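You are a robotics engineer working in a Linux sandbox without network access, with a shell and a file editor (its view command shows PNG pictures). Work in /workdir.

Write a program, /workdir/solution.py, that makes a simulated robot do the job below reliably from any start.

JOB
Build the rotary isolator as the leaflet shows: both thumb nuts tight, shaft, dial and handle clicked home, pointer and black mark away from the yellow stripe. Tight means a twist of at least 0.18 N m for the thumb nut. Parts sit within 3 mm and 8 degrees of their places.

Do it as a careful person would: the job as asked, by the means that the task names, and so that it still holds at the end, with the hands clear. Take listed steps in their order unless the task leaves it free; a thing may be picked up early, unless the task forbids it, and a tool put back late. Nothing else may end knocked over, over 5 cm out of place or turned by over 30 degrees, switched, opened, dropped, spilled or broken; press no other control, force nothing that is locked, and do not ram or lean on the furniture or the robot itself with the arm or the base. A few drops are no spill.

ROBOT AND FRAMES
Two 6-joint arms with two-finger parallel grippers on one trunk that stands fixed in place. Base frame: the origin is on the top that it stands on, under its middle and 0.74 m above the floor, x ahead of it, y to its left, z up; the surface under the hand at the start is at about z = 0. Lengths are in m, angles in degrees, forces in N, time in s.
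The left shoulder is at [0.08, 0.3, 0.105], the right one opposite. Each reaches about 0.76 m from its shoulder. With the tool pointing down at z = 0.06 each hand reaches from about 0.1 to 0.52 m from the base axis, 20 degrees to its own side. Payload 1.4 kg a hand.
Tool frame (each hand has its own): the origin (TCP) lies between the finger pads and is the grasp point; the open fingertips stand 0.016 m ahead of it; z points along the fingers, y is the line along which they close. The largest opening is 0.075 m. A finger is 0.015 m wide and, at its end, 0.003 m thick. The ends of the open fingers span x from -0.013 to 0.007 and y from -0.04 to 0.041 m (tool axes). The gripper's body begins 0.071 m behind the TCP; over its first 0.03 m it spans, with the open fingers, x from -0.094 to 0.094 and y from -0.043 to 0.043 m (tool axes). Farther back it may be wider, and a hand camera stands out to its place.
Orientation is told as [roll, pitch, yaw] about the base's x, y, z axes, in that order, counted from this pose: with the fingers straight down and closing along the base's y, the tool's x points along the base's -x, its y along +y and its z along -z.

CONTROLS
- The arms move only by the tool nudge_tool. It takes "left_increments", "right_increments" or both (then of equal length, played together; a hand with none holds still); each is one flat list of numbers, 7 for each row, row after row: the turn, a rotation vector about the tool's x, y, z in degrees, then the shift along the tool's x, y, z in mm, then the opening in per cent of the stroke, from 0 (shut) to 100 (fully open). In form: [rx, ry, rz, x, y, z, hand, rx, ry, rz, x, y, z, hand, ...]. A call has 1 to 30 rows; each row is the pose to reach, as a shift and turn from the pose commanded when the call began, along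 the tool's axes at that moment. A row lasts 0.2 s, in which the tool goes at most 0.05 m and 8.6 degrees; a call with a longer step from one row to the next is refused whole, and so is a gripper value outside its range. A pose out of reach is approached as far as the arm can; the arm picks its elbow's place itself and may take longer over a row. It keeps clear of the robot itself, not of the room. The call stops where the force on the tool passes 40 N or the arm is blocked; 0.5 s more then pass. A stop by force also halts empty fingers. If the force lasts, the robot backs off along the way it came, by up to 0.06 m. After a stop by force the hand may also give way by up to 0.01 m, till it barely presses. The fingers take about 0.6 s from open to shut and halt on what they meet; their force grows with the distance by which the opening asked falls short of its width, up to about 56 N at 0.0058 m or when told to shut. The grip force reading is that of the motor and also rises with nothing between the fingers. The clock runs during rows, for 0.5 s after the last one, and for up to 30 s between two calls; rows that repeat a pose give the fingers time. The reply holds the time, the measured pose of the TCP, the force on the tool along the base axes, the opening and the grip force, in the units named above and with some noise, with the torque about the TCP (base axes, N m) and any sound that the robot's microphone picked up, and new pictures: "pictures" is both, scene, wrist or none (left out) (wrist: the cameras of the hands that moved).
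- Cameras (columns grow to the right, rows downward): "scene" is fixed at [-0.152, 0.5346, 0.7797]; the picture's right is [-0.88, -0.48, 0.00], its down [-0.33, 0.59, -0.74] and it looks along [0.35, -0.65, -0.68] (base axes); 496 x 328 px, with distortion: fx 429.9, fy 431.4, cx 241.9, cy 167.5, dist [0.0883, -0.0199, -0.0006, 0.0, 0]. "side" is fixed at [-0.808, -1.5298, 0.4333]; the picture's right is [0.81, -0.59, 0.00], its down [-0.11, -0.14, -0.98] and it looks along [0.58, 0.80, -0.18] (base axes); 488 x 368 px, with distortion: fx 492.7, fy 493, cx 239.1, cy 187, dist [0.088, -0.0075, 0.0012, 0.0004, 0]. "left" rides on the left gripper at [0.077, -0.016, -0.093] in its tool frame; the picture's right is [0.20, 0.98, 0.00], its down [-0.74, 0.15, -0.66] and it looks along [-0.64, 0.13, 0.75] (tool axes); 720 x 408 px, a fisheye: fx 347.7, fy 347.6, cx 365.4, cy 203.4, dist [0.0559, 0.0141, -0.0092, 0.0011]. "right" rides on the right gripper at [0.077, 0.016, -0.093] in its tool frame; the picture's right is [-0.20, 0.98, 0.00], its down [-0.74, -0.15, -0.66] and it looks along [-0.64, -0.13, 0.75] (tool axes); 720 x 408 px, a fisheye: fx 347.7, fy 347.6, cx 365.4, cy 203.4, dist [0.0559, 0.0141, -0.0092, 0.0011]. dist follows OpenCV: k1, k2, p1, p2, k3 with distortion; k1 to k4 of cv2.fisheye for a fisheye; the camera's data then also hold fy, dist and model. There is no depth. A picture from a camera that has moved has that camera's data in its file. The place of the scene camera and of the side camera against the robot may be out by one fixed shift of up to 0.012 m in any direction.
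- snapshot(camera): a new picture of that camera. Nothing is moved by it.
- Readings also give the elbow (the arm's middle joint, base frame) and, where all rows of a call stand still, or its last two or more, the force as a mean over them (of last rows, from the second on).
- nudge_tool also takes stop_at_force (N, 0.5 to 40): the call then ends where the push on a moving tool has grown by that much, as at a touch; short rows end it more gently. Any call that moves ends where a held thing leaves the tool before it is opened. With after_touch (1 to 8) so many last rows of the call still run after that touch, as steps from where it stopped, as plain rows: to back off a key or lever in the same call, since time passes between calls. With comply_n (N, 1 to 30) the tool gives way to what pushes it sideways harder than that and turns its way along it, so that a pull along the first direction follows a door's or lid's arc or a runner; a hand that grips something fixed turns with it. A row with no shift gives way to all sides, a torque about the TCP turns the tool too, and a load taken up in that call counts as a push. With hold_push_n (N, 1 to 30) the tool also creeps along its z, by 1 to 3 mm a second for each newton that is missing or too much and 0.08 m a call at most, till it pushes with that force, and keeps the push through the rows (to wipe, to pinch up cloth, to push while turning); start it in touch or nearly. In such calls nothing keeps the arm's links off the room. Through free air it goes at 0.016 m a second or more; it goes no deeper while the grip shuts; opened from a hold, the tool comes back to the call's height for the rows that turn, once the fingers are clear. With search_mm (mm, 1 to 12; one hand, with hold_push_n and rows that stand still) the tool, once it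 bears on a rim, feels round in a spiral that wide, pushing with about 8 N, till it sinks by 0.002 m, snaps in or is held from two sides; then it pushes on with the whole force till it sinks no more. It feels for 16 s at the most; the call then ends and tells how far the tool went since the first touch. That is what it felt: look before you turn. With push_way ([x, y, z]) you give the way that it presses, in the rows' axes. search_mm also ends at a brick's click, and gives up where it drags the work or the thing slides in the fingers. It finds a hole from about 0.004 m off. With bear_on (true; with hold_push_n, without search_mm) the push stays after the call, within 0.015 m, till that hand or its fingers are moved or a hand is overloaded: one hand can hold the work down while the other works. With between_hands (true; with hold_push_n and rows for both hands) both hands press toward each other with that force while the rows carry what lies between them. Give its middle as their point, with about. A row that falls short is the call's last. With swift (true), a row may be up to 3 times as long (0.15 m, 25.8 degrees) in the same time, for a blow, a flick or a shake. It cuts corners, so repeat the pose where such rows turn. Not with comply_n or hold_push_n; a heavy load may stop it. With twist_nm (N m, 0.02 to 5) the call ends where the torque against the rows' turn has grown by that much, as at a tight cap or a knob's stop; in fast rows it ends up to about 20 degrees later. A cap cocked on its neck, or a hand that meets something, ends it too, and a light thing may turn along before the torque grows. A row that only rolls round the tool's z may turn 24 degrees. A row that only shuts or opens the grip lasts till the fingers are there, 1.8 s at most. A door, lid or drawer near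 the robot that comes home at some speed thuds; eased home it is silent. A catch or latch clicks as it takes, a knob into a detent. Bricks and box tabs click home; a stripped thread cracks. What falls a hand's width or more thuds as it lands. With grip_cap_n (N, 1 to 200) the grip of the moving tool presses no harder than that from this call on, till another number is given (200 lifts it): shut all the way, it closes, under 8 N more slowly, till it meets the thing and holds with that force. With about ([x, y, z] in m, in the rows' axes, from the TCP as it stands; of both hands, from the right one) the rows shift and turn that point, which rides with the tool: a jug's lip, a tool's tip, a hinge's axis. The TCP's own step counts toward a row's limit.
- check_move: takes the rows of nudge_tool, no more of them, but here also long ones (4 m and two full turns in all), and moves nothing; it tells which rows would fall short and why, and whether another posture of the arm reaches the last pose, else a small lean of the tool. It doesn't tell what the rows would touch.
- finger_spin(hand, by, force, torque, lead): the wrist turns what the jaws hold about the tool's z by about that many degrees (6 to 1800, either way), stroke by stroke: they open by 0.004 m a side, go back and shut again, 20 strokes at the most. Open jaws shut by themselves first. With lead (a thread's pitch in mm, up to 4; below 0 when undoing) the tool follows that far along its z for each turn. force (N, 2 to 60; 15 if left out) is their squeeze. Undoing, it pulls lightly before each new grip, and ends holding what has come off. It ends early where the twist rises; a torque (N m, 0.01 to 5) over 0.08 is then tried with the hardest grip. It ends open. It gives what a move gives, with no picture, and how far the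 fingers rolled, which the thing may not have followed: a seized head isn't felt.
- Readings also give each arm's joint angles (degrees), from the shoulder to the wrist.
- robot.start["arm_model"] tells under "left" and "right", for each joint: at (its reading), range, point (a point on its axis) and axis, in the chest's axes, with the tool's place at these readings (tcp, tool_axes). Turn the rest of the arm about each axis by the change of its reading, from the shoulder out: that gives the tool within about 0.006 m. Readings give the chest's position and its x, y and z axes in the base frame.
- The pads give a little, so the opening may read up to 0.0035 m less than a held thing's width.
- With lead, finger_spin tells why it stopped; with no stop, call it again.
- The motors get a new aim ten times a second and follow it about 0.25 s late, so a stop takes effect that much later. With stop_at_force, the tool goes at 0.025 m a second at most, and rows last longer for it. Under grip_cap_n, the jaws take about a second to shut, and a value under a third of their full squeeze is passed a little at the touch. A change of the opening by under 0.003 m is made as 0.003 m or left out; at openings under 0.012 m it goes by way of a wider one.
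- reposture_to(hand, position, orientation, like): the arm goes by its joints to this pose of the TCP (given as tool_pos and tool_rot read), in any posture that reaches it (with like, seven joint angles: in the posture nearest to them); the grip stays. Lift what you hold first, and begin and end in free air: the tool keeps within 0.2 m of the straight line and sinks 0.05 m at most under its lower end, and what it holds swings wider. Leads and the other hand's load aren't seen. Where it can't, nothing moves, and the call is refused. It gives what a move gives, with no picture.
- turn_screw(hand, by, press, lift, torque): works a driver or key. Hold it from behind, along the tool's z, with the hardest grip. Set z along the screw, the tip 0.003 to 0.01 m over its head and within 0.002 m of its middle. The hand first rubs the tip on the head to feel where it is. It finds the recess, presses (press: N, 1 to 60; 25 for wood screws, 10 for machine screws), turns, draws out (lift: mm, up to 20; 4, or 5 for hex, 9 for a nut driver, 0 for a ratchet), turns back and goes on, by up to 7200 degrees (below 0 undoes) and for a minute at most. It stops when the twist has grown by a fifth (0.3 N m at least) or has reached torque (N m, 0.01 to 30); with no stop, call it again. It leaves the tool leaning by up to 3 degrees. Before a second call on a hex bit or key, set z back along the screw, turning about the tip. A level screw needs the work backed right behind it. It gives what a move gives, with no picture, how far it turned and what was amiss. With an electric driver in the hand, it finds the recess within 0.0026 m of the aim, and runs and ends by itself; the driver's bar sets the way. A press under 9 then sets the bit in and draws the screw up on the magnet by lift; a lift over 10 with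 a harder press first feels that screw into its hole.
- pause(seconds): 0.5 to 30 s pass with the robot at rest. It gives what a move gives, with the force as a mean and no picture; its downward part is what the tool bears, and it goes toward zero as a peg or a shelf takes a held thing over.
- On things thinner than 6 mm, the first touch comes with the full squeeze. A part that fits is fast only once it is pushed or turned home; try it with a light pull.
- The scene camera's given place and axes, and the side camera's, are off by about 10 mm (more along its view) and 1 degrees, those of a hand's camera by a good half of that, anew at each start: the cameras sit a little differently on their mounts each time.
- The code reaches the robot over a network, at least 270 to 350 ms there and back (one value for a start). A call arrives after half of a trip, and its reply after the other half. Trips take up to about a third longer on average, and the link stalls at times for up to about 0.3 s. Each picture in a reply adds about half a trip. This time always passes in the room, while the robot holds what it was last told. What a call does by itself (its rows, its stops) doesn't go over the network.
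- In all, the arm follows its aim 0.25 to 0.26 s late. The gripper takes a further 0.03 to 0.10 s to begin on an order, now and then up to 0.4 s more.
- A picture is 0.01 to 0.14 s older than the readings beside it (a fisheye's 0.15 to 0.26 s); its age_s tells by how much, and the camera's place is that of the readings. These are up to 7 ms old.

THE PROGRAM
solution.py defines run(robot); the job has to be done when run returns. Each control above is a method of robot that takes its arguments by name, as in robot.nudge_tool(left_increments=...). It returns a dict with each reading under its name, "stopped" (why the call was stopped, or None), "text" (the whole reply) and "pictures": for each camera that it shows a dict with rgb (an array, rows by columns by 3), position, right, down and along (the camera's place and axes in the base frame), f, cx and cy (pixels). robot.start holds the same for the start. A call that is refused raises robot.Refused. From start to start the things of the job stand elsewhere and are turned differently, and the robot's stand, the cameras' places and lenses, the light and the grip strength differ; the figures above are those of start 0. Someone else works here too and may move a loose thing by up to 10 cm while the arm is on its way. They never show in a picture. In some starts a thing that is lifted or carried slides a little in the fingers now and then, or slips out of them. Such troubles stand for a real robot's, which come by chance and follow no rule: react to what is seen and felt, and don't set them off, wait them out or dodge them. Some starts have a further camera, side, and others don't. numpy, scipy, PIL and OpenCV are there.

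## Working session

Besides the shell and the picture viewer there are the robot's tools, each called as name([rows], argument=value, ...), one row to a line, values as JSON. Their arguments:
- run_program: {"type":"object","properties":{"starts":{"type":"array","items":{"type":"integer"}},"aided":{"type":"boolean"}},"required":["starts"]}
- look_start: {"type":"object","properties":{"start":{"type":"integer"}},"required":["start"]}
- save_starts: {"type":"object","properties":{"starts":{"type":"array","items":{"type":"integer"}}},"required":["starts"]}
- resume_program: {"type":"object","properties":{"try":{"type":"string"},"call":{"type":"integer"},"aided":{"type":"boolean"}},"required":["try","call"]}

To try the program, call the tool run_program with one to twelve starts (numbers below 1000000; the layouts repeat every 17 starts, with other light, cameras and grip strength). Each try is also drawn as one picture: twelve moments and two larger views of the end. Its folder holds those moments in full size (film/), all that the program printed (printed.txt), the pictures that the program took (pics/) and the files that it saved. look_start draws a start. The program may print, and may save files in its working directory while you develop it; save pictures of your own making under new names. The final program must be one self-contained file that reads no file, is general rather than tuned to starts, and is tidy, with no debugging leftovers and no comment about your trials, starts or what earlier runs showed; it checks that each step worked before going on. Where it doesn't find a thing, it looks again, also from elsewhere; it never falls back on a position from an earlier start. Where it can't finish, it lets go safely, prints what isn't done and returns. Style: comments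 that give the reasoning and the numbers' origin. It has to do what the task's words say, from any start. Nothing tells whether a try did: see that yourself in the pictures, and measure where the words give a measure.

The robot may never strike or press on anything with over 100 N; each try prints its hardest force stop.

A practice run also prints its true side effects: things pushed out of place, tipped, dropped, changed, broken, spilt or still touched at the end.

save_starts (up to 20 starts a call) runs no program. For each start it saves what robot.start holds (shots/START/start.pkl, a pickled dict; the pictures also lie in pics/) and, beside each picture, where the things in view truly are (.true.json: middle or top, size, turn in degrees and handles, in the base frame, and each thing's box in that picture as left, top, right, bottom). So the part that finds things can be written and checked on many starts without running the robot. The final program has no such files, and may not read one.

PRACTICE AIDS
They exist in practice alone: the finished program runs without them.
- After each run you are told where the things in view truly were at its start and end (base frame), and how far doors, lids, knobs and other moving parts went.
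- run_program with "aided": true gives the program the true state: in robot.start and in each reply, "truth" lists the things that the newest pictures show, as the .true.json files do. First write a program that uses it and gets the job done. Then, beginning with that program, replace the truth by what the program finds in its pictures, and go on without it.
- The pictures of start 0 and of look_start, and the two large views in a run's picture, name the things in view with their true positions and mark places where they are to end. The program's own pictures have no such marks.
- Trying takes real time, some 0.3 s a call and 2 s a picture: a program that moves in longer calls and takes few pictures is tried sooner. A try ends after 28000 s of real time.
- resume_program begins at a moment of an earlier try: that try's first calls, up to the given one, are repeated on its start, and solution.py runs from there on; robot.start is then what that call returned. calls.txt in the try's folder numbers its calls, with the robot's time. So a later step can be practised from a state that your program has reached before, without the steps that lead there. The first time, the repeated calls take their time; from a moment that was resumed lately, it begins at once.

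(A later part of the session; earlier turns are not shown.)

```bash
cd /workdir; cat dev/src/g_hands.py dev/src/h_job.py
```

```text
# --------------------------------------------------------------------------- picking and placing

PAD_POINTS = np.array([(x, 0, z) for x in np.linspace(-7, 6.5, 10) for z in np.linspace(-8, TIP_Z + 0.5, 25)])
SPARE = 16.0                                    # how much wider than a part the fingers come down
LET_GO = 4.5                                    # and how much wider they leave it


class Grip:
    """A way to hold a part: `tool` is the tool's pose in the part's frame.  The camera's side of
    the hand faces `heading`, and the hand leans to that side by `lean`.  The pads cover the part
    from height `low` to `high`, with the middle of what they cover at `x`."""

    def __init__(self, x, heading, lean, width, low, high, cost):
        turned = pose((np.pi, 0, 0)) @ pose((0, -lean * DEG, 0))
        pad = place(turned, PAD_POINTS)
        lift = low - pad[:, 2].min()
        middle = pad[pad[:, 2] + lift < high, 0].mean()
        self.tool = shift(x, yaw=heading * DEG) @ shift(-middle, 0, lift) @ turned
        self.width, self.low, self.cost = width, low, cost + abs(lean) / 25
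        self.name = (x, heading, lean)


def grips(headings, width, low, high, x=0.0, cost=0.0, leans=(0, 10, 20, 30, -10)):
    return [Grip(x, heading, lean, width, low, high, cost) for heading in headings for lean in leans]


# A deck is taken by an end block, since its floor is thin, and best with its length toward the
# camera.  The fingertips stay 3.5 mm or more over whatever the part rests on.
DECK_GRIPS = [g for s in (1, -1) for g in grips([90 + 90 * s], 56, 5, 16, 37 * s)
              + grips([90 - 90 * s], 56, 5, 16, 37 * s, cost=3, leans=(0, 10, 20))]
GRIPS = {
    "shaft": grips((0, 90, 180, 270), 7.6, 32, 94),
    "brown deck": DECK_GRIPS, "black deck": DECK_GRIPS, "grey deck": DECK_GRIPS,
    "end plate": grips((0, 180), 56, 3.5, 13),
    "cam": grips((90, 270), 19, 3.5, 11) + grips((0, 180), 26, 3.5, 11, cost=0.5),
    "bridge": grips((90, 270), 36, 3.6, 8.9, leans=(0, 10, 20, 25, 30, 35, 40)) + grips((0, 180), 8.9, 3.5, 8.9),
    "nut": grips(range(0, 360, 30), 25.2, 3.8, 13, leans=(0, 15, 30)),
    "dial": grips((0, 90, 180, 270), 56, 13, 24),
    "handle": grips((90, 270), 12, 15, 29) + grips((0, 180), 38, 3.5, 12, cost=1),
}


class Handler(Mover):
    """Takes parts from the table and sets them down, straight from above."""

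    def descents(self, arm, tools, rise, opening, needed, ignore=(), load=None):
        """Cost of coming straight down by `rise` onto each of the tool poses, with at least the
        `needed` gap to the things; infinite where that can't be done."""
        cost = np.zeros(len(tools))
        rise, opening = np.broadcast_arrays(rise, opening, cost)[:2]
        q = arm.solve(tools)[0]
        for share in (0, 1, 0.15, 0.4, 0.7):
            for width in np.unique(opening[np.isfinite(cost)]):
                i = np.flatnonzero(np.isfinite(cost) & (opening == width))
                at = pose(at=np.outer(share * rise[i], UP)) @ tools[i]
                there, reached = arm.solve(at, q[i])
                # Leave the joints some play, for a closer look will shift the pose a little.
                play = np.minimum(there - arm.low, arm.high - there).min(1) / DEG
                cost[i[~reached | (play < 1)]] = np.inf
                keep = np.isfinite(cost[i])
                if keep.any():
                    i, at, there, play = i[keep], at[keep], there[keep], play[keep]
                    room = self.room_gap(arm, there, width, load, parked=True)
                    near = self.things_gap(at, width, ignore, load) - needed
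                    floor = place(at, BODY_POINTS)[..., 2].min(1) - 8
                    worst = np.minimum(np.minimum(room, near), floor)
                    cost[i] += np.where(worst < 0, np.inf, 0.6 / (1 + np.abs(worst) / 2) + 0.6 / play)
        return cost

    @staticmethod
    def open_for(grip):
        return min(grip.width + SPARE, STROKE)

    @staticmethod
    def rise_for(thing, grip):
        return thing.shape.top - grip.low + 20

    def grip_costs(self, arm, thing, places, choice):
        """Cost of each grip (columns) on the thing if it stood at each of the places (rows)."""
        tools = (places[:, None] @ np.array([g.tool for g in choice])).reshape(-1, 4, 4)
        rise, opening, own = np.tile([(self.rise_for(thing, g), self.open_for(g), g.cost) for g in choice],
                                     (len(places), 1)).T
        return (self.descents(arm, tools, rise, opening, 3.0, [thing]) + own).reshape(len(places), -1)

    def travel(self, arm, goal, **options):
        """Go by a free route to a pose of the tool, and take a picture there."""
        self.rest(self.other(arm))
        q, reached = arm.solve(goal)
        corners = self.route(arm, q) if reached else None
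        if corners is None:
            raise Trouble(f"the {arm.side} arm finds no free way")
        return self.follow_route(arm, corners, look=True, **options)

    def slide(self, arm, goal, step=8.0, **options):
        """Go straight to a pose of the tool, by `step` a row."""
        path = arm.line(goal, step)
        if path is None:
            raise Trouble(f"the {arm.side} arm is at the end of its reach")
        return self.step(arm, path, **options)

    def settle(self, arm, goal, points, within, tries=4):
        """Work off what friction leaves of a move, till these points of the tool's frame are
        sideways within so many millimetres of where they are at the goal."""
        for attempt in range(tries + 1):
            off = norm((place(arm.tool, points) - place(goal, points)) * [1, 1, 0.4]).max()
            self.log("settle", None, None, off, untwist(invert(goal) @ arm.tool) * [1, 1, 1, 57, 57, 57])
            if off < within or attempt == tries:
                return off
            self.step(arm, arm.between(arm.q, arm.eased(arm.solve(goal, arm.q)[0]), pace=0.2), still=1)

    def lose(self, thing):
        """Note that a thing is not where it was thought to be."""
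        for arm in self.arms:
            if arm.held is thing:
                arm.held, thing.pose = None, thing.world
        thing.last, thing.parent, thing.pose = thing.pose[:3, 3], None, None

    def confirm(self, arm, picture, thing):
        """Make sure of a loose thing in a picture from just above it."""
        if not self.refind(arm, picture, thing, (6, 6, 0), (0, 0, 10)):
            self.lose(thing)
            raise Trouble(f"the {thing.kind} is no longer where it was seen")

    def pick(self, arm, thing, grip):
        rise, opening = self.rise_for(thing, grip), self.open_for(grip)
        planned, tips = thing.world, np.array([[0, s * grip.width / 2, TIP_Z] for s in (1, -1)])

        def goal(height=0.0):
            return shift(z=height) @ thing.world @ grip.tool

        self.confirm(arm, self.travel(arm, goal(rise), opening=opening), thing)
        change = untwist(invert(planned) @ thing.world)
        if norm(change[:3]) > 8 or norm(change[3:]) > 8 * DEG:
            raise Trouble(f"the {thing.kind} lies otherwise than it was thought to")
        # Half way down the picture is sharper, and the fingers still stand over the part.
        self.slide(arm, goal(rise - 16), still=1)
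        self.settle(arm, goal(rise - 16), tips, 1.5, tries=1)
        self.confirm(arm, self.look(arm), thing)
        self.slide(arm, goal(1.0), step=6.0, still=1)
        self.settle(arm, goal(), tips, 0.7, tries=3)
        self.step(arm, arm.q[None], still=5, opening=0.0)
        self.log("shut", None, None, arm.opening, arm.reply[f"{arm.side}_grip_force"])
        if not grip.width - 4.5 < arm.opening < grip.width + 2.5:
            self.step(arm, arm.q[None], still=4, opening=opening)
            self.slide(arm, goal(rise))
            raise Trouble(f"the fingers did not close on the {thing.kind} as they should")
        # The closing fingers centre the part and turn it square to them.
        in_hand = invert(arm.tool) @ thing.world
        off = untwist(in_hand @ grip.tool)
        self.put(thing, arm, twist(-off * [0, 1, 0, 1, 0, 1]) @ in_hand, (0.7, 0.4, 0.7), (0.7, 1.0, 1.5))
        arm.held, arm.width = thing, arm.opening
        self.check_load(arm, self.slide(arm, shift(z=max(rise - 10, 22)) @ arm.tool, look=True))

    def check_load(self, arm, picture):
        """Make sure that a part is still in the fingers, where it may slide and swivel."""
        thing = arm.held
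        if arm.opening < arm.width - 3:
            self.lose(thing)
            raise Trouble(f"the {thing.kind} slipped out of the fingers")
        if thing not in self.fits:
            self.belief.loosen(thing, "pose", upright_spread(thing.pose, (3, 0.4, 3), (1.5, 8, 3)))
            self.follow(arm, picture, thing)
        self.log("held", None, None, untwist(thing.pose) * [1, 1, 1, 57.3, 57.3, 57.3])
        if thing not in self.fits:
            raise Trouble(f"the {thing.kind} can't be made out in the fingers")

    def let_go(self, arm, rise, parent, at, mm, degrees):
        """Open a little, note where the part stays, and go straight up; returns a picture."""
        thing, arm.held = arm.held, None
        self.put(thing, parent, at, mm, degrees)
        self.step(arm, arm.q[None], still=3, opening=arm.width + 1.5 + LET_GO)
        return self.slide(arm, shift(z=rise) @ arm.tool, look=True)

    def set_down(self, arm, at):
        thing = arm.held

        def goal(height):
            return shift(z=height) @ at @ invert(thing.pose)

        self.check_load(arm, self.travel(arm, goal(18)))
        self.slide(arm, goal(3), step=5.0, still=1)
        self.settle(arm, goal(3), place(thing.pose, thing.shape.corners), 1.5, tries=2)
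        self.slide(arm, goal(-1.5), step=1.5, still=1, pressing=True)
        stands = shift(*thing.world[:2, 3], yaw=yaw_of(thing.world))
        self.confirm(arm, self.let_go(arm, thing.shape.top + 18, None, stands, (2, 2, 0.15), (0.1, 0.1, 3)), thing)

    def free_places(self, thing, count=500):
        """Poses on the bare table with room for the fingers round the thing."""
        cells = CHART[self.table]
        cells = cells[np.min([norm(cells - a.shoulder) for a in self.arms], axis=0) < 480]
        places = pose(np.outer(self.random.uniform(-np.pi, np.pi, count), UP), self.random.choice(cells, count))
        corners = place(places, thing.shape.ring)
        room = np.minimum(FIXTURES.distance(corners + UP).min(1),
                          -(corners[..., :2] @ self.fences[:, :2].T + self.fences[:, 2]).max((1, 2)))
        if self.leaflet is not None:
            room = np.minimum(room, LEAFLET.distance(place(invert(self.leaflet), corners + UP)).min(1))
        for other in self.found():
            if other is not thing:
                room = np.minimum(room, self.part_gap(invert(other.world) @ places, thing.shape, other.shape))
        return places[room > 22]

    def move_over(self, thing, taker, wanted):
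        """Bring a part to a place where the taker gets it by one of the `wanted` grips (with
        their costs), or failing that nearer to the base."""
        places = self.free_places(thing)
        after = 50 + norm(places[:, :3, 3] - self.base.world[:3, 3]) / 10
        after = np.minimum(after, (self.grip_costs(taker, thing, places, list(wanted)) + list(wanted.values())).min(1))
        after += norm(places[:, :3, 3] - thing.world[:3, 3]) / 400
        places, after = places[np.argsort(after)], np.sort(after)
        options = []
        for arm in self.arms:
            if arm.held is thing:
                held = Grip(0, 0, 0, arm.width + 1.5, 0, 99, 0)
                held.tool = invert(thing.pose)
                options.append((0.0, arm, held))
            elif thing.parent is None:
                costs = self.grip_costs(arm, thing, thing.world[None], GRIPS[thing.kind])[0]
                options += [(costs[i], arm, GRIPS[thing.kind][i]) for i in np.argsort(costs)[:8] if costs[i] < np.inf]
        best = (np.inf,)
        for cost, arm, grip in sorted(options, key=lambda o: o[0]):
            if len(places) and cost + after[0] < best[0]:
                total = cost + after + self.grip_costs(arm, thing, places, [grip])[:, 0]
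                if total.min() < best[0]:
                    best = total.min(), arm, grip, places[total.argmin()]
        if best[0] == np.inf:
            raise Trouble(f"no hand can get at the {thing.kind}")
        _, arm, grip, at = best
        self.log("move", None, None, thing.kind, arm.side, grip.name, best[0], at[:2, 3], yaw_of(at) / DEG)
        if arm.held is not thing:
            self.pick(arm, thing, grip)
        self.set_down(arm, at)


# --------------------------------------------------------------------------- the job

SHAFT_FOOT, SHAFT_TOP, PLATE_TOP = 8.0, 102.0, 67.0


class Step:
    """One part to fit: its seat on the base, and the heights of its foot, falling, at which it
    meets something that it has to pass over or go into."""

    def __init__(self, kind, x, y, z, entries):
        self.kind, self.seat, self.entries, self.thing = kind, shift(x, y, z), [e - z for e in entries], None


def leaflet_steps():
    steps = [Step("shaft", 0, 0, SHAFT_FOOT, [BLOCK_TOP])]
    for level, colour in enumerate(("brown", "black", "grey")):
        z = BLOCK_TOP + level * DECK_HEIGHT
        steps += [Step(f"{colour} deck", 0, 0, z, [SHAFT_TOP, STUD_TOP]),
                  Step("cam", 0, 0, z + DECK_FLOOR, [SHAFT_TOP]),
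                  Step("bridge", 0, SLOT_Y, z + DECK_FLOOR, [z + DECK_FLOOR + 3])]
    return steps + [Step("end plate", 0, 0, BLOCK_TOP + 3 * DECK_HEIGHT, [SHAFT_TOP, STUD_TOP]),
                    Step("nut", -STUD_X, 0, PLATE_TOP, [STUD_TOP]), Step("nut", STUD_X, 0, PLATE_TOP, [STUD_TOP]),
                    Step("dial", 0, 0, PLATE_TOP, [SHAFT_TOP, PLATE_TOP + 4.7]),
                    Step("handle", 0, 0, PLATE_TOP + 24, [SHAFT_TOP])]


class Builder(Handler):
    """Fetches the parts and fits them onto the base."""

    def __init__(self, robot):
        super().__init__(robot)
        self.steps = leaflet_steps()

    def rise_over(self, step):
        """Height over its seat from which a part comes straight down."""
        top = STUD_TOP if step.kind in ("shaft", "bridge", "nut") else SHAFT_TOP
        return top + 12 - step.seat[2, 3]

    def fitting_costs(self, step, tools, widths):
        """Cost of fitting the part with the tool at each of these poses in its frame, and the
        seat for each: the cheapest of the turns at which the part is the same."""
        period = PERIOD.get(step.kind, 2 * np.pi)
        seats = step.seat @ pose(np.outer(np.arange(0, 2 * np.pi - 0.01, period), UP))
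        goals = (self.base.world @ seats[:, None] @ tools).reshape(-1, 4, 4)
        openings = np.tile(np.asarray(widths) + LET_GO, len(seats))
        loose = [t for t in self.found() if t.kind == step.kind and t.parent is None]
        costs = self.descents(self.fitter, goals, self.rise_over(step), openings, 0.8, loose).reshape(len(seats), -1)
        return costs.min(0), seats[costs.argmin(0)]

    @property
    def fitter(self):
        return min(self.arms, key=lambda arm: norm(arm.shoulder - self.base.middle))

    def wanted_grips(self, step):
        """The grips with which the part can be fitted, with their costs."""
        choice = GRIPS[step.kind]
        costs = self.fitting_costs(step, np.array([g.tool for g in choice]), [g.width for g in choice])[0]
        if not np.isfinite(costs).any():
            raise Trouble(f"the hand can't bring the {step.kind} to its place")
        return {g: c for g, c in zip(choice, costs) if c < np.inf}

    def loose_part(self, kind):
        """A part of this kind that is not built in yet; it is searched for if need be."""
        def candidates():
            return [t for t in self.found() if t.kind == kind and t.parent is not self.base]

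        if not candidates():
            self.look_for(candidates, next(t.last for t in self.missing() if t.kind == kind))
        if not candidates():
            raise Trouble(f"the {kind} is nowhere to be seen")
        return min(candidates(), key=lambda t: (t.parent is None, norm(t.middle - self.arms[0].shoulder)))

    def fetch(self, step):
        """Get the part into the fitting hand in such a way that it can be fitted; returns the seat."""
        arm = self.fitter
        for _ in range(6):
            thing, wanted = self.loose_part(step.kind), self.wanted_grips(step)
            if thing.parent is arm:
                cost, seat = self.fitting_costs(step, invert(thing.pose)[None], [arm.width + 1.5])
                if cost[0] < np.inf:
                    return seat[0]
            elif thing.parent is None:
                costs = self.grip_costs(arm, thing, thing.world[None], list(wanted))[0] + list(wanted.values())
                self.log("fetch", None, None, step.kind, list(wanted)[costs.argmin()].name, costs.min())
                if costs.min() < np.inf:
                    self.pick(arm, thing, list(wanted)[costs.argmin()])
                    continue
            self.move_over(thing, arm, wanted)
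        raise Trouble(f"no fit grip on the {step.kind} was got")

    def check_both(self, arm, picture):
        """Make sure of the part in the fingers and of the base under it."""
        self.check_load(arm, picture)
        if not self.refind(arm, picture, self.base, (4, 4, 0), (0, 0, 4)):
            if not any(t.parent is self.base for t in self.fits):
                raise Trouble("the base can't be made out")

    def fit(self, arm, step, seat):
        thing = arm.held
        foot = place(thing.pose, thing.shape.corners[thing.shape.corners[:, 2] == 0])

        def goal(height):
            return self.base.world @ shift(z=height) @ seat @ invert(thing.pose)

        def offset():
            return untwist(invert(self.base.world @ seat) @ thing.world) * [1, 1, 1, 57.3, 57.3, 57.3]

        self.check_both(arm, self.travel(arm, goal(self.rise_over(step))))
        for entry in step.entries:
            for attempt in range(4):
                if offset()[2] > entry + 16:
                    self.settle(arm, goal(offset()[2]), foot, 1.2, tries=2)
                self.slide(arm, goal(entry + 5), step=6.0, still=1)
                self.settle(arm, goal(entry + 3), foot, 1.0, tries=2)
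                self.check_both(arm, self.look(arm))
                self.settle(arm, goal(entry + 2), foot, 0.4, tries=5)
                self.slide(arm, goal(entry - 3), step=1.3, still=1, pressing=True)
                self.log("entry", None, None, entry, offset(), arm.force)
                if offset()[2] < entry - 1.2:
                    break
            else:
                raise Trouble(f"the {step.kind} does not go on")
        self.finish(arm, step, seat, goal, offset)

    def finish(self, arm, step, seat, goal, offset):
        thing = arm.held
        if step.entries[-1] > 12:
            self.slide(arm, goal(4), step=5.0, still=1)
            self.log("down", None, None, offset(), arm.force)
        self.slide(arm, goal(-2), step=1.5, still=1, pressing=True)
        self.log("seat", None, None, offset(), arm.force, arm.reply["text"] if step.kind == "shaft" else "")
        if step.kind in ("shaft", "dial", "handle"):
            for force in (10, 20, 30):
                arm.play(arm.q[None], still=8, hold_push_n=force, push_way=(-arm.tool[2, :3]).round(3).tolist())
                self.log("push", None, None, force, offset(), arm.force, arm.reply["text"])
                if "click" in arm.reply["text"]:
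                    break
        clear = goal(self.rise_over(step))
        picture = self.let_go(arm, 22, self.base, seat, (0.4, 0.4, 1.5), (1, 1, 2))
        self.slide(arm, clear, step=12.0)
        self.log("fitted", None, None, thing in self.fits, untwist(invert(seat) @ thing.pose) * [1, 1, 1, 57.3, 57.3, 57.3])
```

View /workdir/start0/pics/000_scene.png

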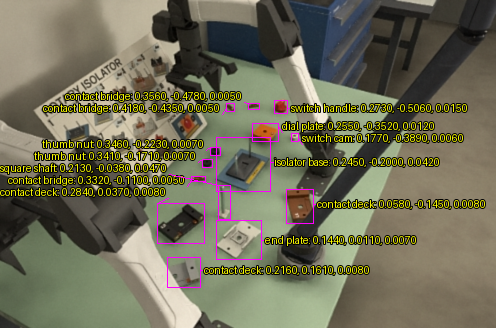

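```bash
cd /workdir; ls runs/011_start2 runs/011_start2/pics; cat runs/011_start2/dev.txt | cut -c1-260 | tail -120; cat dev/show.py dev/ed.py
```

```text
runs/011_start2:
calls.txt
ck_0h.pkl
ck_1.pkl
ck_1h.pkl
dev.txt
film
film.png
log.pkl
pics
printed.txt
solution.py

runs/011_start2/pics:
046_left.json
046_left.png
053_right.json
053_right.png
055_right.json
055_right.png
061_right.json
061_right.png
063_right.json
063_right.png
068_right.json
068_right.png
077_right.json
077_right.png
080_right.json
080_right.png
083_right.json
083_right.png
090_right.json
090_right.png
094_right.json
094_right.png
095_right.json
095_right.png
097_right.json
097_right.png
left_contact_force: [-0.7, -0.5, -0.1]
left_mean force: [-0.7, 0.0, 0.04]
left_moment: [0.02, 0.02, 0.0]
left_width: 0.0749
left_grip_force: 0.0
left_joint angles: [0.7, 24.9, 0.0, 72.7, 82.2, 90.6, 0.4]
left_elbow: [0.191, 0.2982, 0.345]
right_tool_pos: [0.2999, -0.1558, 0.059]
right_tool_rot: [-3.8, 0.1, 3.4]
right_contact_force: [2.0, -0.6, 10.2]
right_mean force: [1.82, 0.58, 9.56]
right_moment: [0.02, -0.04, -0.01]
right_width: 0.007
right_grip_force: 49.9
right_joint angles: [29.1, 13.6, 0.0, 104.5, 63.5, 93.4, 25.7]
right_elbow: [0.132, -0.2599, 0.3619]
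right joints allow a turn about the tool's z of: [90.0, -150.0]
chest position: [0.0, -0.0001, 0.1052]
chest axes: [[1.0, 0.0, 0.0001], [0.0, 1.0, -0.0001], [-0.0001, 0.0001, 1.0]]
push  20 [ 0.46  0.98  0.38  0.09 -0.55  0.16] [ 3.8  0.8 21.4] clock: 148.0
left_tool_pos: [0.3986, 0.2973, 0.1311]
left_tool_rot: [0.5, -0.2, -0.3]
left_contact_force: [0.0, -0.3, -1.0]
left_mean force: [-0.6, -0.11, -0.06]
left_moment: [0.04, 0.03, -0.04]
left_width: 0.0749
left_grip_force: 0.1
left_joint angles: [0.7, 24.9, 0.0, 72.7, 82.2, 90.5, 0.4]
left_elbow: [0.191, 0.2982, 0.345]
right_tool_pos: [0.2997, -0.1556, 0.0571]
right_tool_rot: [-3.5, 0.0, 3.3]
right_contact_force: [3.8, 0.8, 21.4]
right_mean force: [2.78, 0.7, 18.82]
right_moment: [-0.2, 0.04, -0.02]
right_width: 0.007
right_grip_force: 50.3
right_joint angles: [29.0, 13.5, 0.0, 105.1, 62.9, 93.1, 25.7]
right_elbow: [0.1311, -0.2599, 0.3621]
right joints allow a turn about the tool's z of: [90.0, -150.0]
chest position: [0.0, -0.0001, 0.1052]
chest axes: [[1.0, 0.0, 0.0002], [0.0, 1.0, -0.0001], [-0.0002, 0.0001, 1.0]]
heard: snap
push  30 [-0.75  3.16 -2.72  0.38 -0.54  0.06] [ 4.5  1.1 29.2] clock: 150.6
left_tool_pos: [0.3986, 0.2973, 0.1311]
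left_tool_rot: [0.5, -0.2, -0.3]
left_contact_force: [0.1, -0.6, 0.3]
left_mean force: [-0.52, 0.04, -0.09]
left_moment: [0.03, 0.03, -0.03]
left_width: 0.0749
left_grip_force: 0.2
left_joint angles: [0.7, 24.9, 0.0, 72.7, 82.2, 90.5, 0.4]
left_elbow: [0.191, 0.2982, 0.345]
right_tool_pos: [0.2977, -0.1568, 0.054]
right_tool_rot: [-3.5, 0.3, 3.2]
right_contact_force: [4.5, 1.1, 29.2]
right_mean force: [4.18, 1.46, 27.54]
right_moment: [-0.26, 0.01, -0.02]
right_width: 0.007
right_grip_force: 49.7
right_joint angles: [28.9, 13.5, 0.0, 105.9, 62.4, 93.0, 25.8]
right_elbow: [0.1309, -0.2611, 0.362]
right joints allow a turn about the tool's z of: [90.0, -150.0]
chest position: [0.0, -0.0001, 0.1052]
chest axes: [[1.0, 0.0, 0.0003], [0.0, 1.0, -0.0002], [-0.0003, 0.0002, 1.0]]
  base           r m=0.73 e=0.67 b=0.90 k=0.63 n=268 r=172 6.1 0.94
  black deck     r m=0.78 e=0.71 b=0.94 k=0.69 n=379 r=244 4.49 1.0
  shaft          r m=0.83 e=0.76 b=0.97 k=0.77 n=180 r=165 1.46 0.73
  dial           r m=0.88 e=0.91 b=0.99 k=0.64 n=194 r=251 3.16 1.0
  handle         r m=0.79 e=0.84 b=0.86 k=0.54 n=221 r=398 3.16 1.0
fitted  True [ 0.06 -0.11  0.3   1.02 -0.1   0.04]
CHECKPOINT 1 56
STEP 1 brown deck
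fetch  brown deck (-37, 0, 0) 1.13
  base           r m=0.79 e=0.81 b=0.85 k=0.68 n=115 r=311 1.89 0.37
  brown deck     r m=0.80 e=0.69 b=0.85 k=0.99 n=277 r=148 6.83 0.71
  end plate      r m=0.81 e=0.82 b=0.86 k=0.69 n=414 r=265 7.33 1.0
  nut            r m=0.64 e=0.54 b=0.79 k=0.64 n=131 r=448 9.31 1.0
  cam            r m=0.67 e=0.90 b=0.51 k=0.34 n=152 r=391 6.08 1.0
  cam            r m=0.67 e=0.83 b=0.54 k=0.46 n=152 r=356 3.61 1.0
  cam            r m=0.57 e=0.88 b=0.28 k=0.23 n=132 r=487 1.07 0.89
settle  2.06 [-1.46  0.95 -2.45 -0.19 -0.06  0.  ]
settle  2.3 [ 1.45 -1.77  0.48  0.04 -0.16 -0.07]
  base           r m=0.75 e=0.71 b=0.84 k=0.68 n=98 r=308 1.43 0.32
  brown deck     r m=0.80 e=0.71 b=0.82 k=0.99 n=310 r=134 9.26 0.83
  end plate      r m=0.80 e=0.81 b=0.86 k=0.69 n=410 r=260 2.95 1.0
  cam            r m=0.67 e=0.92 b=0.48 k=0.33 n=152 r=387 3.84 1.0
  cam            r m=0.67 e=0.83 b=0.59 k=0.41 n=152 r=354 1.44 1.0
  cam            r m=0.64 e=0.88 b=0.44 k=0.35 n=127 r=487 0.81 0.86
settle  1.2 [ 0.64  0.7  -1.68 -0.27 -0.13  0.13]
settle  0.82 [0.37 0.48 1.23 0.12 0.05 0.26]
settle  0.8 [ 0.48  0.53  0.75  0.02 -0.04  0.15]
settle  0.9 [-0.45  0.65  0.51  0.01 -0.04  0.25]
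shut  55.8 49.6
  brown deck     r m=0.74 e=0.63 b=0.81 k=0.91 n=310 r=120 6.59 0.8
  end plate      r m=0.81 e=0.82 b=0.87 k=0.69 n=410 r=265 12.89 1.0
  cam            r m=0.22 e=0.32 b=0.05 k=0.24 n=152 r=389 1.11 1.0
  cam            r m=0.64 e=0.82 b=0.53 k=0.39 n=152 r=358 2.66 1.0
  cam            r m=0.61 e=0.89 b=0.35 k=0.28 n=152 r=490 4.65 1.0
held  [  35.73    0.01   20.47 -179.74   -0.25   -0.41]
CHECKPOINT 1h 66
check  every row is in reach
  brown deck     r m=0.71 e=0.55 b=0.87 k=0.84 n=311 r=119 10.93 0.81
  end plate      r m=0.76 e=0.84 b=0.73 k=0.58 n=386 r=276 1.98 0.85
  cam            r m=0.83 e=0.91 b=0.69 k=0.85 n=115 r=263 1.95 0.77
held  [  35.9     0.17   20.09 -179.74   -0.11    0.32]
TROUBLE the base can't be made out
STEP 1 brown deck
CHECKPOINT 1h 69
  brown deck     r m=0.72 e=0.59 b=0.87 k=0.84 n=309 r=120 3.05 0.8
  end plate      r m=0.76 e=0.84 b=0.74 k=0.59 n=389 r=274 2.69 0.85
  cam            r m=0.84 e=0.90 b=0.72 k=0.87 n=116 r=258 1.67 0.79
held  [  35.84    0.12   20.16 -179.75    0.03    0.15]
TROUBLE the base can't be made out
STEP 1 brown deck
CHECKPOINT 1h 70
  brown deck     r m=0.73 e=0.61 b=0.87 k=0.82 n=309 r=120 2.01 0.8
  end plate      r m=0.76 e=0.84 b=0.74 k=0.59 n=388 r=274 2.64 0.85
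  cam            r m=0.85 e=0.89 b=0.76 k=0.86 n=116 r=257 2.28 0.79
held  [  35.81    0.09   20.21 -179.76    0.11    0.02]
TROUBLE the base can't be made out
"""show.py run idx,idx [crop x0,y0,x1,y1] [scale]: the program's wrist pictures by order (negative from the end), turned upright"""
import sys,pickle,cv2,numpy as np,mont
L=pickle.load(open(f'/workdir/runs/{sys.argv[1]}/log.pkl','rb'))
P=[p['rgb'] for n,k,o in L[1:] for c,p in (o.get('pictures') or {}).items()]
ims=[P[int(i)][::-1,::-1] for i in sys.argv[2].split(',')]
if len(sys.argv)>3: x0,y0,x1,y1=map(int,sys.argv[3].split(',')); ims=[i[y0:y1,x0:x1] for i in ims]
if len(sys.argv)>4: s=float(sys.argv[4]); ims=[cv2.resize(i,None,fx=s,fy=s,interpolation=cv2.INTER_CUBIC) for i in ims]
mont.grid(ims,max(1,min(len(ims),1500//ims[0].shape[1]))); print(len(P))
def sub(f,pairs):
    s=open('/workdir/dev/src/'+f).read()
    for a,b in pairs:
        assert s.count(a)==1,(f,a,s.count(a))
        s=s.replace(a,b)
    open('/workdir/dev/src/'+f,'w').write(s)
def cut(f,a,b,new):
    s=open('/workdir/dev/src/'+f).read(); i=s.index(a); j=s.index(b,i) if b else len(s)
    open('/workdir/dev/src/'+f,'w').write(s[:i]+new+s[j:])
```

```bash
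cd /workdir/dev; python show.py 011_start2 5,6,7,8,9,10
```

```text
12
```

View /workdir/v/a.png

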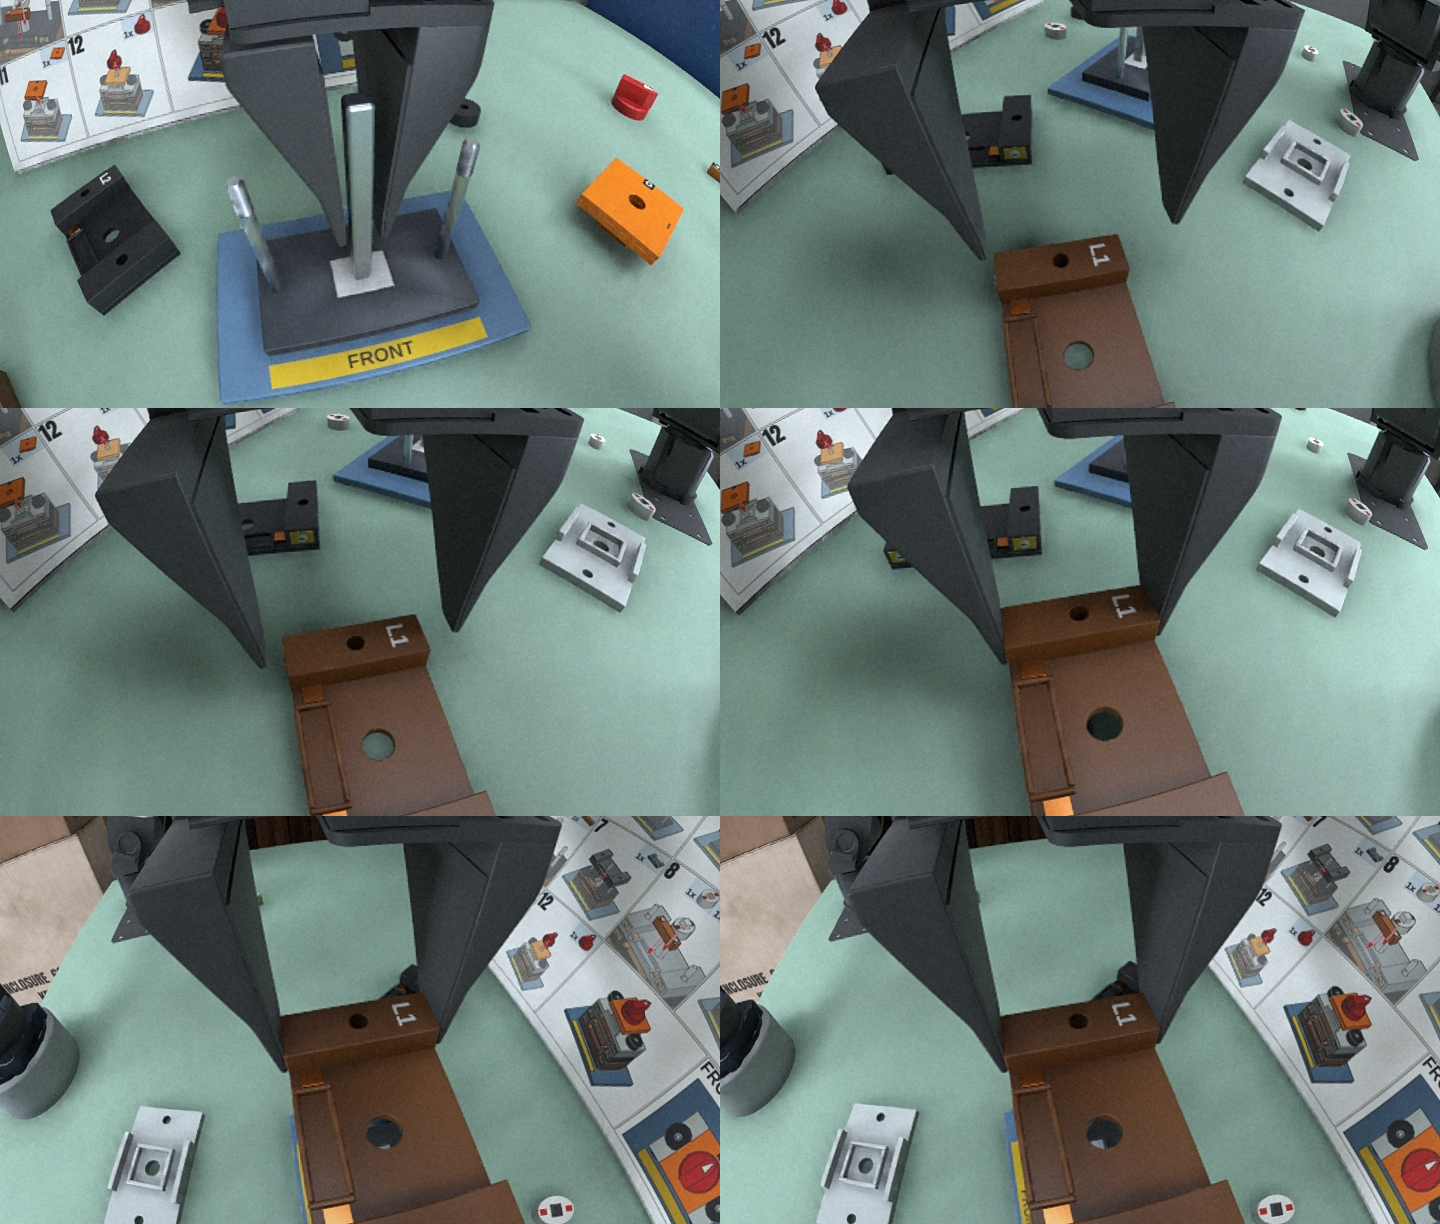

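```bash
cd /workdir/dev; python show.py 011_start2 3,4,5 200,40,520,330 1.55; python - <<'E'
import pickle,cv2,numpy as np
L=pickle.load(open('/workdir/runs/011_start2/log.pkl','rb'))
P=[p['rgb'] for n,k,o in L[1:] for c,p in (o.get('pictures') or {}).items()]
im=P[5][::-1,::-1]
c=[im[80:140,330:390],im[160:220,210:270],im[125:185,440:500]]
b=np.hstack([cv2.resize(i,None,fx=8,fy=8,interpolation=cv2.INTER_CUBIC) for i in c])[...,::-1]
a=cv2.imread('/workdir/v/a.png'); w=max(a.shape[1],b.shape[1])
cv2.imwrite('/workdir/v/a.png',np.vstack([np.pad(x,((0,0),(0,w-x.shape[1]),(0,0))) for x in (a,b)]))
E
```

```text
12
```

View /workdir/v/a.png

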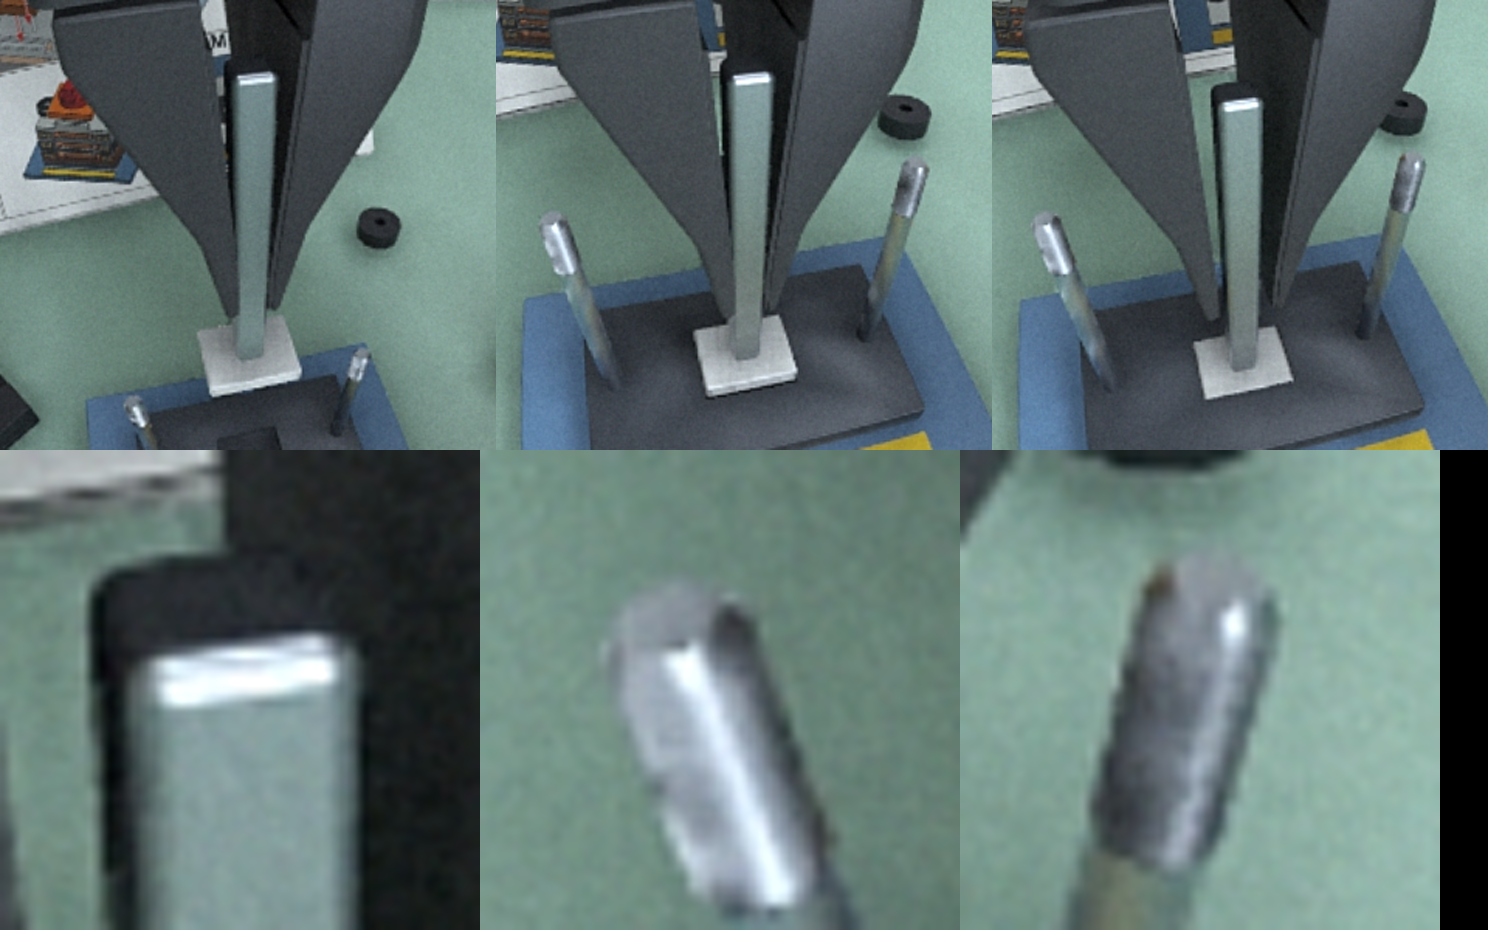

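```bash
cd /workdir/dev; cat dimfit.py | head -90; cat vis.py | head -40; cat mont.py; cat truth.py | head -30; cat fake.py | head -60
```

```text
from vis import *
import inspect
def coarse(pic, shape, M, r=24, blockers=()):
    g = cv2.GaussianBlur(pic.img, (0, 0), 1.5)
    gx, gy = cv2.Sobel(g, -1, 1, 0) / 8, cv2.Sobel(g, -1, 0, 1) / 8
    best = (-1,)
    for yaw in np.radians([-4,-2,0,2,4]):
        M1 = M @ planar(0,0,yaw)
        i, P, uv, n = edge_points(pic, shape, M1, blockers, crowd=0)
        S = np.stack(np.meshgrid(*[np.arange(-r, r + 1, 2)] * 2), -1).reshape(-1, 2)
        U = uv[None] + S[:, None]
        v = np.linalg.norm(pic.sample(U, gx) * n[None, :, :1] + pic.sample(U, gy) * n[None, :, 1:], axis=2)
        sc = (np.minimum(v, 15)).mean(1); j = sc.argmax()
        if sc[j] > best[0]: best = (sc[j], M1, S[j], uv.mean(0))
    _, M1, sft, c = best
    a, b = pic.rays(c), pic.rays(c + sft)
    return T(expm(np.cross(a, b)), [0, 0, 0]) @ M1
def dimfit(fn, views, free, par=None, reaches=(5, 5, 3, 3, 2, 2, 2), sp=3.0, verbose=True, prior=(5e-3,) * 3 + (.05,) * 3):
    par = {**{k: v.default for k, v in inspect.signature(fn).parameters.items()}, **(par or {})}
    Ms = [v[1] for v in views]; K = len(free); p0 = np.array([par[k] for k in free], float)
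    for reach in reaches:
        sh = fn(**par); dP = []
        for k in free:
            for h in (1e-4, -1e-4):
                s2 = fn(**{**par, k: par[k] + h})
                if len(s2.P) == len(sh.P): break
            dP.append((s2.P - sh.P) / h)
        dP = np.array(dP).reshape(K, len(sh.P), 3); Js, offs, w0s, ids = [], [], [], []
        for v, (view, M) in enumerate(zip(views, Ms)):
            pic = view[0]
            i, P, uv, n = edge_points(pic, sh, M, view[2] if len(view) > 2 else ())
            off, g = find_edges(pic, uv, n, reach); G = jac(pic, P, n) @ M[:3, :3]
            J = np.zeros((len(i), K + 6 * len(views)))
            J[:, :K] = np.einsum('kij,ij->ik', dP[:, i], G); J[:, K + 6 * v:K + 6 * v + 6] = np.c_[G, np.cross(sh.P[i], G)]
            Js.append(J); offs.append(off); w0s.append(g * g / (g * g + 64)); ids.append(sh.ID[i])
        J, off, w0, ids = np.vstack(Js), np.concatenate(offs), np.concatenate(w0s), np.concatenate(ids)
        W = np.diag(np.r_[np.full(K, 1 / sp ** 2), np.tile(1 / np.square(prior), len(views))]); d = np.zeros(J.shape[1]); sig = max(.35, reach / 5)
        x = np.r_[np.array([par[k] for k in free]) - p0, np.zeros(6 * len(views))]
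        for _ in range(5):
            r = off - J @ d; w = w0 / (1 + (r / sig) ** 2) / (2 * sig) ** 2; H = (J.T * w) @ J + W
            d = np.linalg.solve(H, (J.T * w) @ off - W @ x)
        for j, k in enumerate(free): par[k] = par[k] + d[j]
        Ms = [M @ twist(d[K + 6 * v:K + 6 * v + 6]) for v, M in enumerate(Ms)]
    sd = np.sqrt(np.diag(np.linalg.inv(H)))
    print(' '.join(f'{k}={par[k]:.2f}({sd[j]:.2f})' for j, k in enumerate(free)), 'mad', np.median(np.abs(r[w0 > .5])).round(3))
    if verbose:
        print('; '.join(f'{nm} {((ids == j) & (w0 > .5)).sum()}/{(ids == j).sum()} {np.median(np.abs(r[(ids == j) & (w0 > .5)])):.2f}' for j, nm in enumerate(sh.names) if ((ids == j) & (w0 > .5)).sum() > 5))
    return par, Ms
import numpy as np, cv2
from scipy.spatial import cKDTree
from kin import *
MM = 1e-3
def xf(M, P): return P @ M[:3, :3].T + M[:3, 3]
def planar(x, y, yaw, z=0.): return T(expm([0, 0, yaw]), [x, y, z])
def twist(v): return T(expm(v[3:]), v[:3])

def rect(w, d, x=0, y=0): return np.array([[-w, -d], [w, -d], [w, d], [-w, d]]) / 2 + [x, y]
def oval(w, d=None, x=0, y=0, n=24, a0=0):
    a = np.arange(n) * 2 * np.pi / n + a0
    return np.c_[np.cos(a) * w / 2 + x, np.sin(a) * (d or w) / 2 + y]

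class Shape:
    def __init__(s, prisms, marks=(), step=2.0):
        s.prisms = prisms; s.marks = marks
        s.solids = []
        P, D, N1, N2, ID = [], [], [], [], []
        s.names = []
        def edge(a, b, n1, n2, name):
            L = np.linalg.norm(b - a); n = max(1, int(L / step + 0.437))
            if name not in s.names: s.names.append(name)
            for t in (np.arange(n) + .5) / n:
                P.append(a + t * (b - a)); D.append((b - a) / L); N1.append(n1); N2.append(n2); ID.append(s.names.index(name))
        up = np.array([0, 0, 1.])
        for k, (poly, z0, z1, col) in enumerate(prisms):
            poly = np.asarray(poly, float); e = np.roll(poly, -1, 0) - poly
            nr = np.c_[e[:, 1], -e[:, 0], 0 * e[:, 0]]; nr /= np.linalg.norm(nr, axis=1)[:, None]
            s.solids.append((np.vstack([nr, up, -up]), np.r_[(nr[:, :2] * poly).sum(1), z1, -z0] * MM))
            for i in range(len(poly)):
                a, b = poly[i], poly[(i + 1) % len(poly)]
                sfx = i if len(poly) < 7 else ''
                edge(np.r_[a, z1], np.r_[b, z1], up, nr[i], f'p{k}top{sfx}')
                edge(np.r_[a, z0], np.r_[b, z0], -up, nr[i], f'p{k}bot{sfx}')
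                edge(np.r_[a, z0], np.r_[a, z1], nr[i - 1], nr[i], f'p{k}ver{sfx}')
        n_solid = len(P)
        for k, (poly, z, col) in enumerate(marks):
            for i in range(len(poly)):
                edge(np.r_[poly[i], z], np.r_[poly[(i + 1) % len(poly)], z], up, up, f'm{k}_{i if len(poly) < 7 else ""}')
        P, D, N1, N2, ID = map(np.array, (P, D, N1, N2, ID)); P = P * MM
import pickle, sys, cv2, numpy as np
def pics(run, tag=None):
    L = pickle.load(open(f'/workdir/runs/{run}/log.pkl','rb'))
    return [(i, l, c, p) for i, l in enumerate(L) for c, p in (l.get('pictures') or {}).items() if tag is None or l['tag'] in tag]
def grid(ims, cols, out='/workdir/v/a.png'):
    h = max(i.shape[0] for i in ims); w = max(i.shape[1] for i in ims)
    ims = [np.pad(i, ((0,h-i.shape[0]),(0,w-i.shape[1]),(0,0))) for i in ims]
    while len(ims) % cols: ims.append(np.zeros_like(ims[0]))
    cv2.imwrite(out, np.vstack([np.hstack(ims[r:r+cols]) for r in range(0, len(ims), cols)])[..., ::-1])
if __name__ == '__main__':
    P = pics(sys.argv[1], sys.argv[2].split(','))
    grid([p['rgb'][::-1, ::-1] for _, _, _, p in P], 2)
import json,glob,numpy as np
def truth(s):
    d={}
    for f in glob.glob(f'/workdir/shots/{s%17}/pics/*.true.json'):
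        t=json.load(open(f))
        for x in t['things']: d[(x['name'],tuple(x['centre']))]=x
    return [d[k] for k in sorted(d)]
if __name__=='__main__':
  for s in range(17):
    T=truth(s)
    print(s,len(T),' '.join(f"{x['name'].split()[-1][:3]}({x['centre'][0]*1000:.0f},{x['centre'][1]*1000:.0f})" for x in T if s<3 or 'deck' in x['name'] or 'end' in x['name'] or 'base' in x['name'] or 'shaft' in x['name']))
  print({x['name']:(x['size'],x['foot_top_z']) for x in truth(0)})
"""a kinematic stand-in for the robot with perfect sight, to test the planning from a checkpoint"""
import sys, time, pickle, traceback, rec, sol
from sol import *
class Fake:
    class Refused(Exception): pass
    def __init__(s, job): s.job = job; s.cmd = {}; s.calls = 0; s.pics = 0; s.rows = 0; s.log = []; s.base_calls = 0
    def check_move(s, **k): return {'text': 'every row is in reach'}
    def reply(s, a, T, q, width):
        p = a.side + '_'; j = np.zeros(7); j[JOINTS] = q / DEG
        return {p + 'tool_pos': T[:3, 3] / 1000, p + 'tool_rot': Rotation.from_matrix(T[:3, :3] @ FINGERS_DOWN).as_euler('xyz', degrees=True), p + 'joint angles': j,
                p + 'width': width / 1000, p + 'contact_force': [0, 0, 0], p + 'grip_force': 0, p + 'moment': [0, 0, 0], 'stopped': None, 'text': 'click', 'pictures': {a.side: None}}
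    def nudge_tool(s, **k):
        a = s.job.arms['left_increments' in k]; r = np.array(k[a.side + '_increments']).reshape(-1, 7); s.calls += 1; s.rows += len(r); s.pics += 'pictures' in k
        assert len(r) <= 30
        d = np.diff(np.vstack([np.zeros(7), r]), axis=0)
        assert norm(d[:, 3:6]).max() <= 50 and np.where(norm(d[:, :2]) + norm(d[:, 3:5]) < 1e-2, norm(d[:, :3]) / 24, norm(d[:, :3]) / 8.6).max() <= 1, d
        C = s.cmd.get(a.side, a.read); q = a.q
        for x in r: T = C @ pose(x[:3] * DEG, x[3:6]); q, m = a.descend_on(T, q, 6)
        s.cmd[a.side] = T; w = r[-1, 6] * 0.75
        if w == 0:
            if a.held: w = a.width
            else:
                tool = a.tool_at(q); t = min(s.job.found(), key=lambda t: t.shape.distance(place(invert(t.world) @ tool, np.array([[0, 0, 14.]])))[0])
                w = min(GRIPS.get(t.kind, GRIPS['cam']), key=lambda g: norm(untwist(invert(t.world @ g.tool) @ tool) * [1, 1, 1, 50, 50, 50])).width - 1.5
        return s.reply(a, T, q, w)
def take_in(self, arm, data): self.fits = {t: None for t in self.found()}
def fake(path):
    job = rec.restore(None, path); R = Fake(job); job.robot = R
    for a in job.arms: a.robot = R
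    for new, old in zip(leaflet_steps(), job.steps): old.__dict__.update({k: v for k, v in new.__dict__.items() if k != 'thing'})
    for t in job.things: t.shape = SHAPES[t.kind]
    World.take_in = take_in; World.search = World.glimpse = lambda *a, **k: None
    return job, R
if __name__ == '__main__':
  for path in sys.argv[1:]:
    job, R = fake('/workdir/runs/' + path); rec.OUT[0] = open('/tmp/fake.txt', 'w'); t0 = time.time(); out = []
    for step in job.steps[job.done:]:
        c = R.calls
        try: job.fit(job.fitter, step, job.fetch(step)); out.append(f'{step.kind[:5]}:{R.calls - c}')
        except Trouble as e: out.append(f'{step.kind} TROUBLE {e}'); break
    print(path, ' '.join(out), f'| {R.calls} calls {R.pics} pics {R.rows} rows {time.time() - t0:.0f} s')
```

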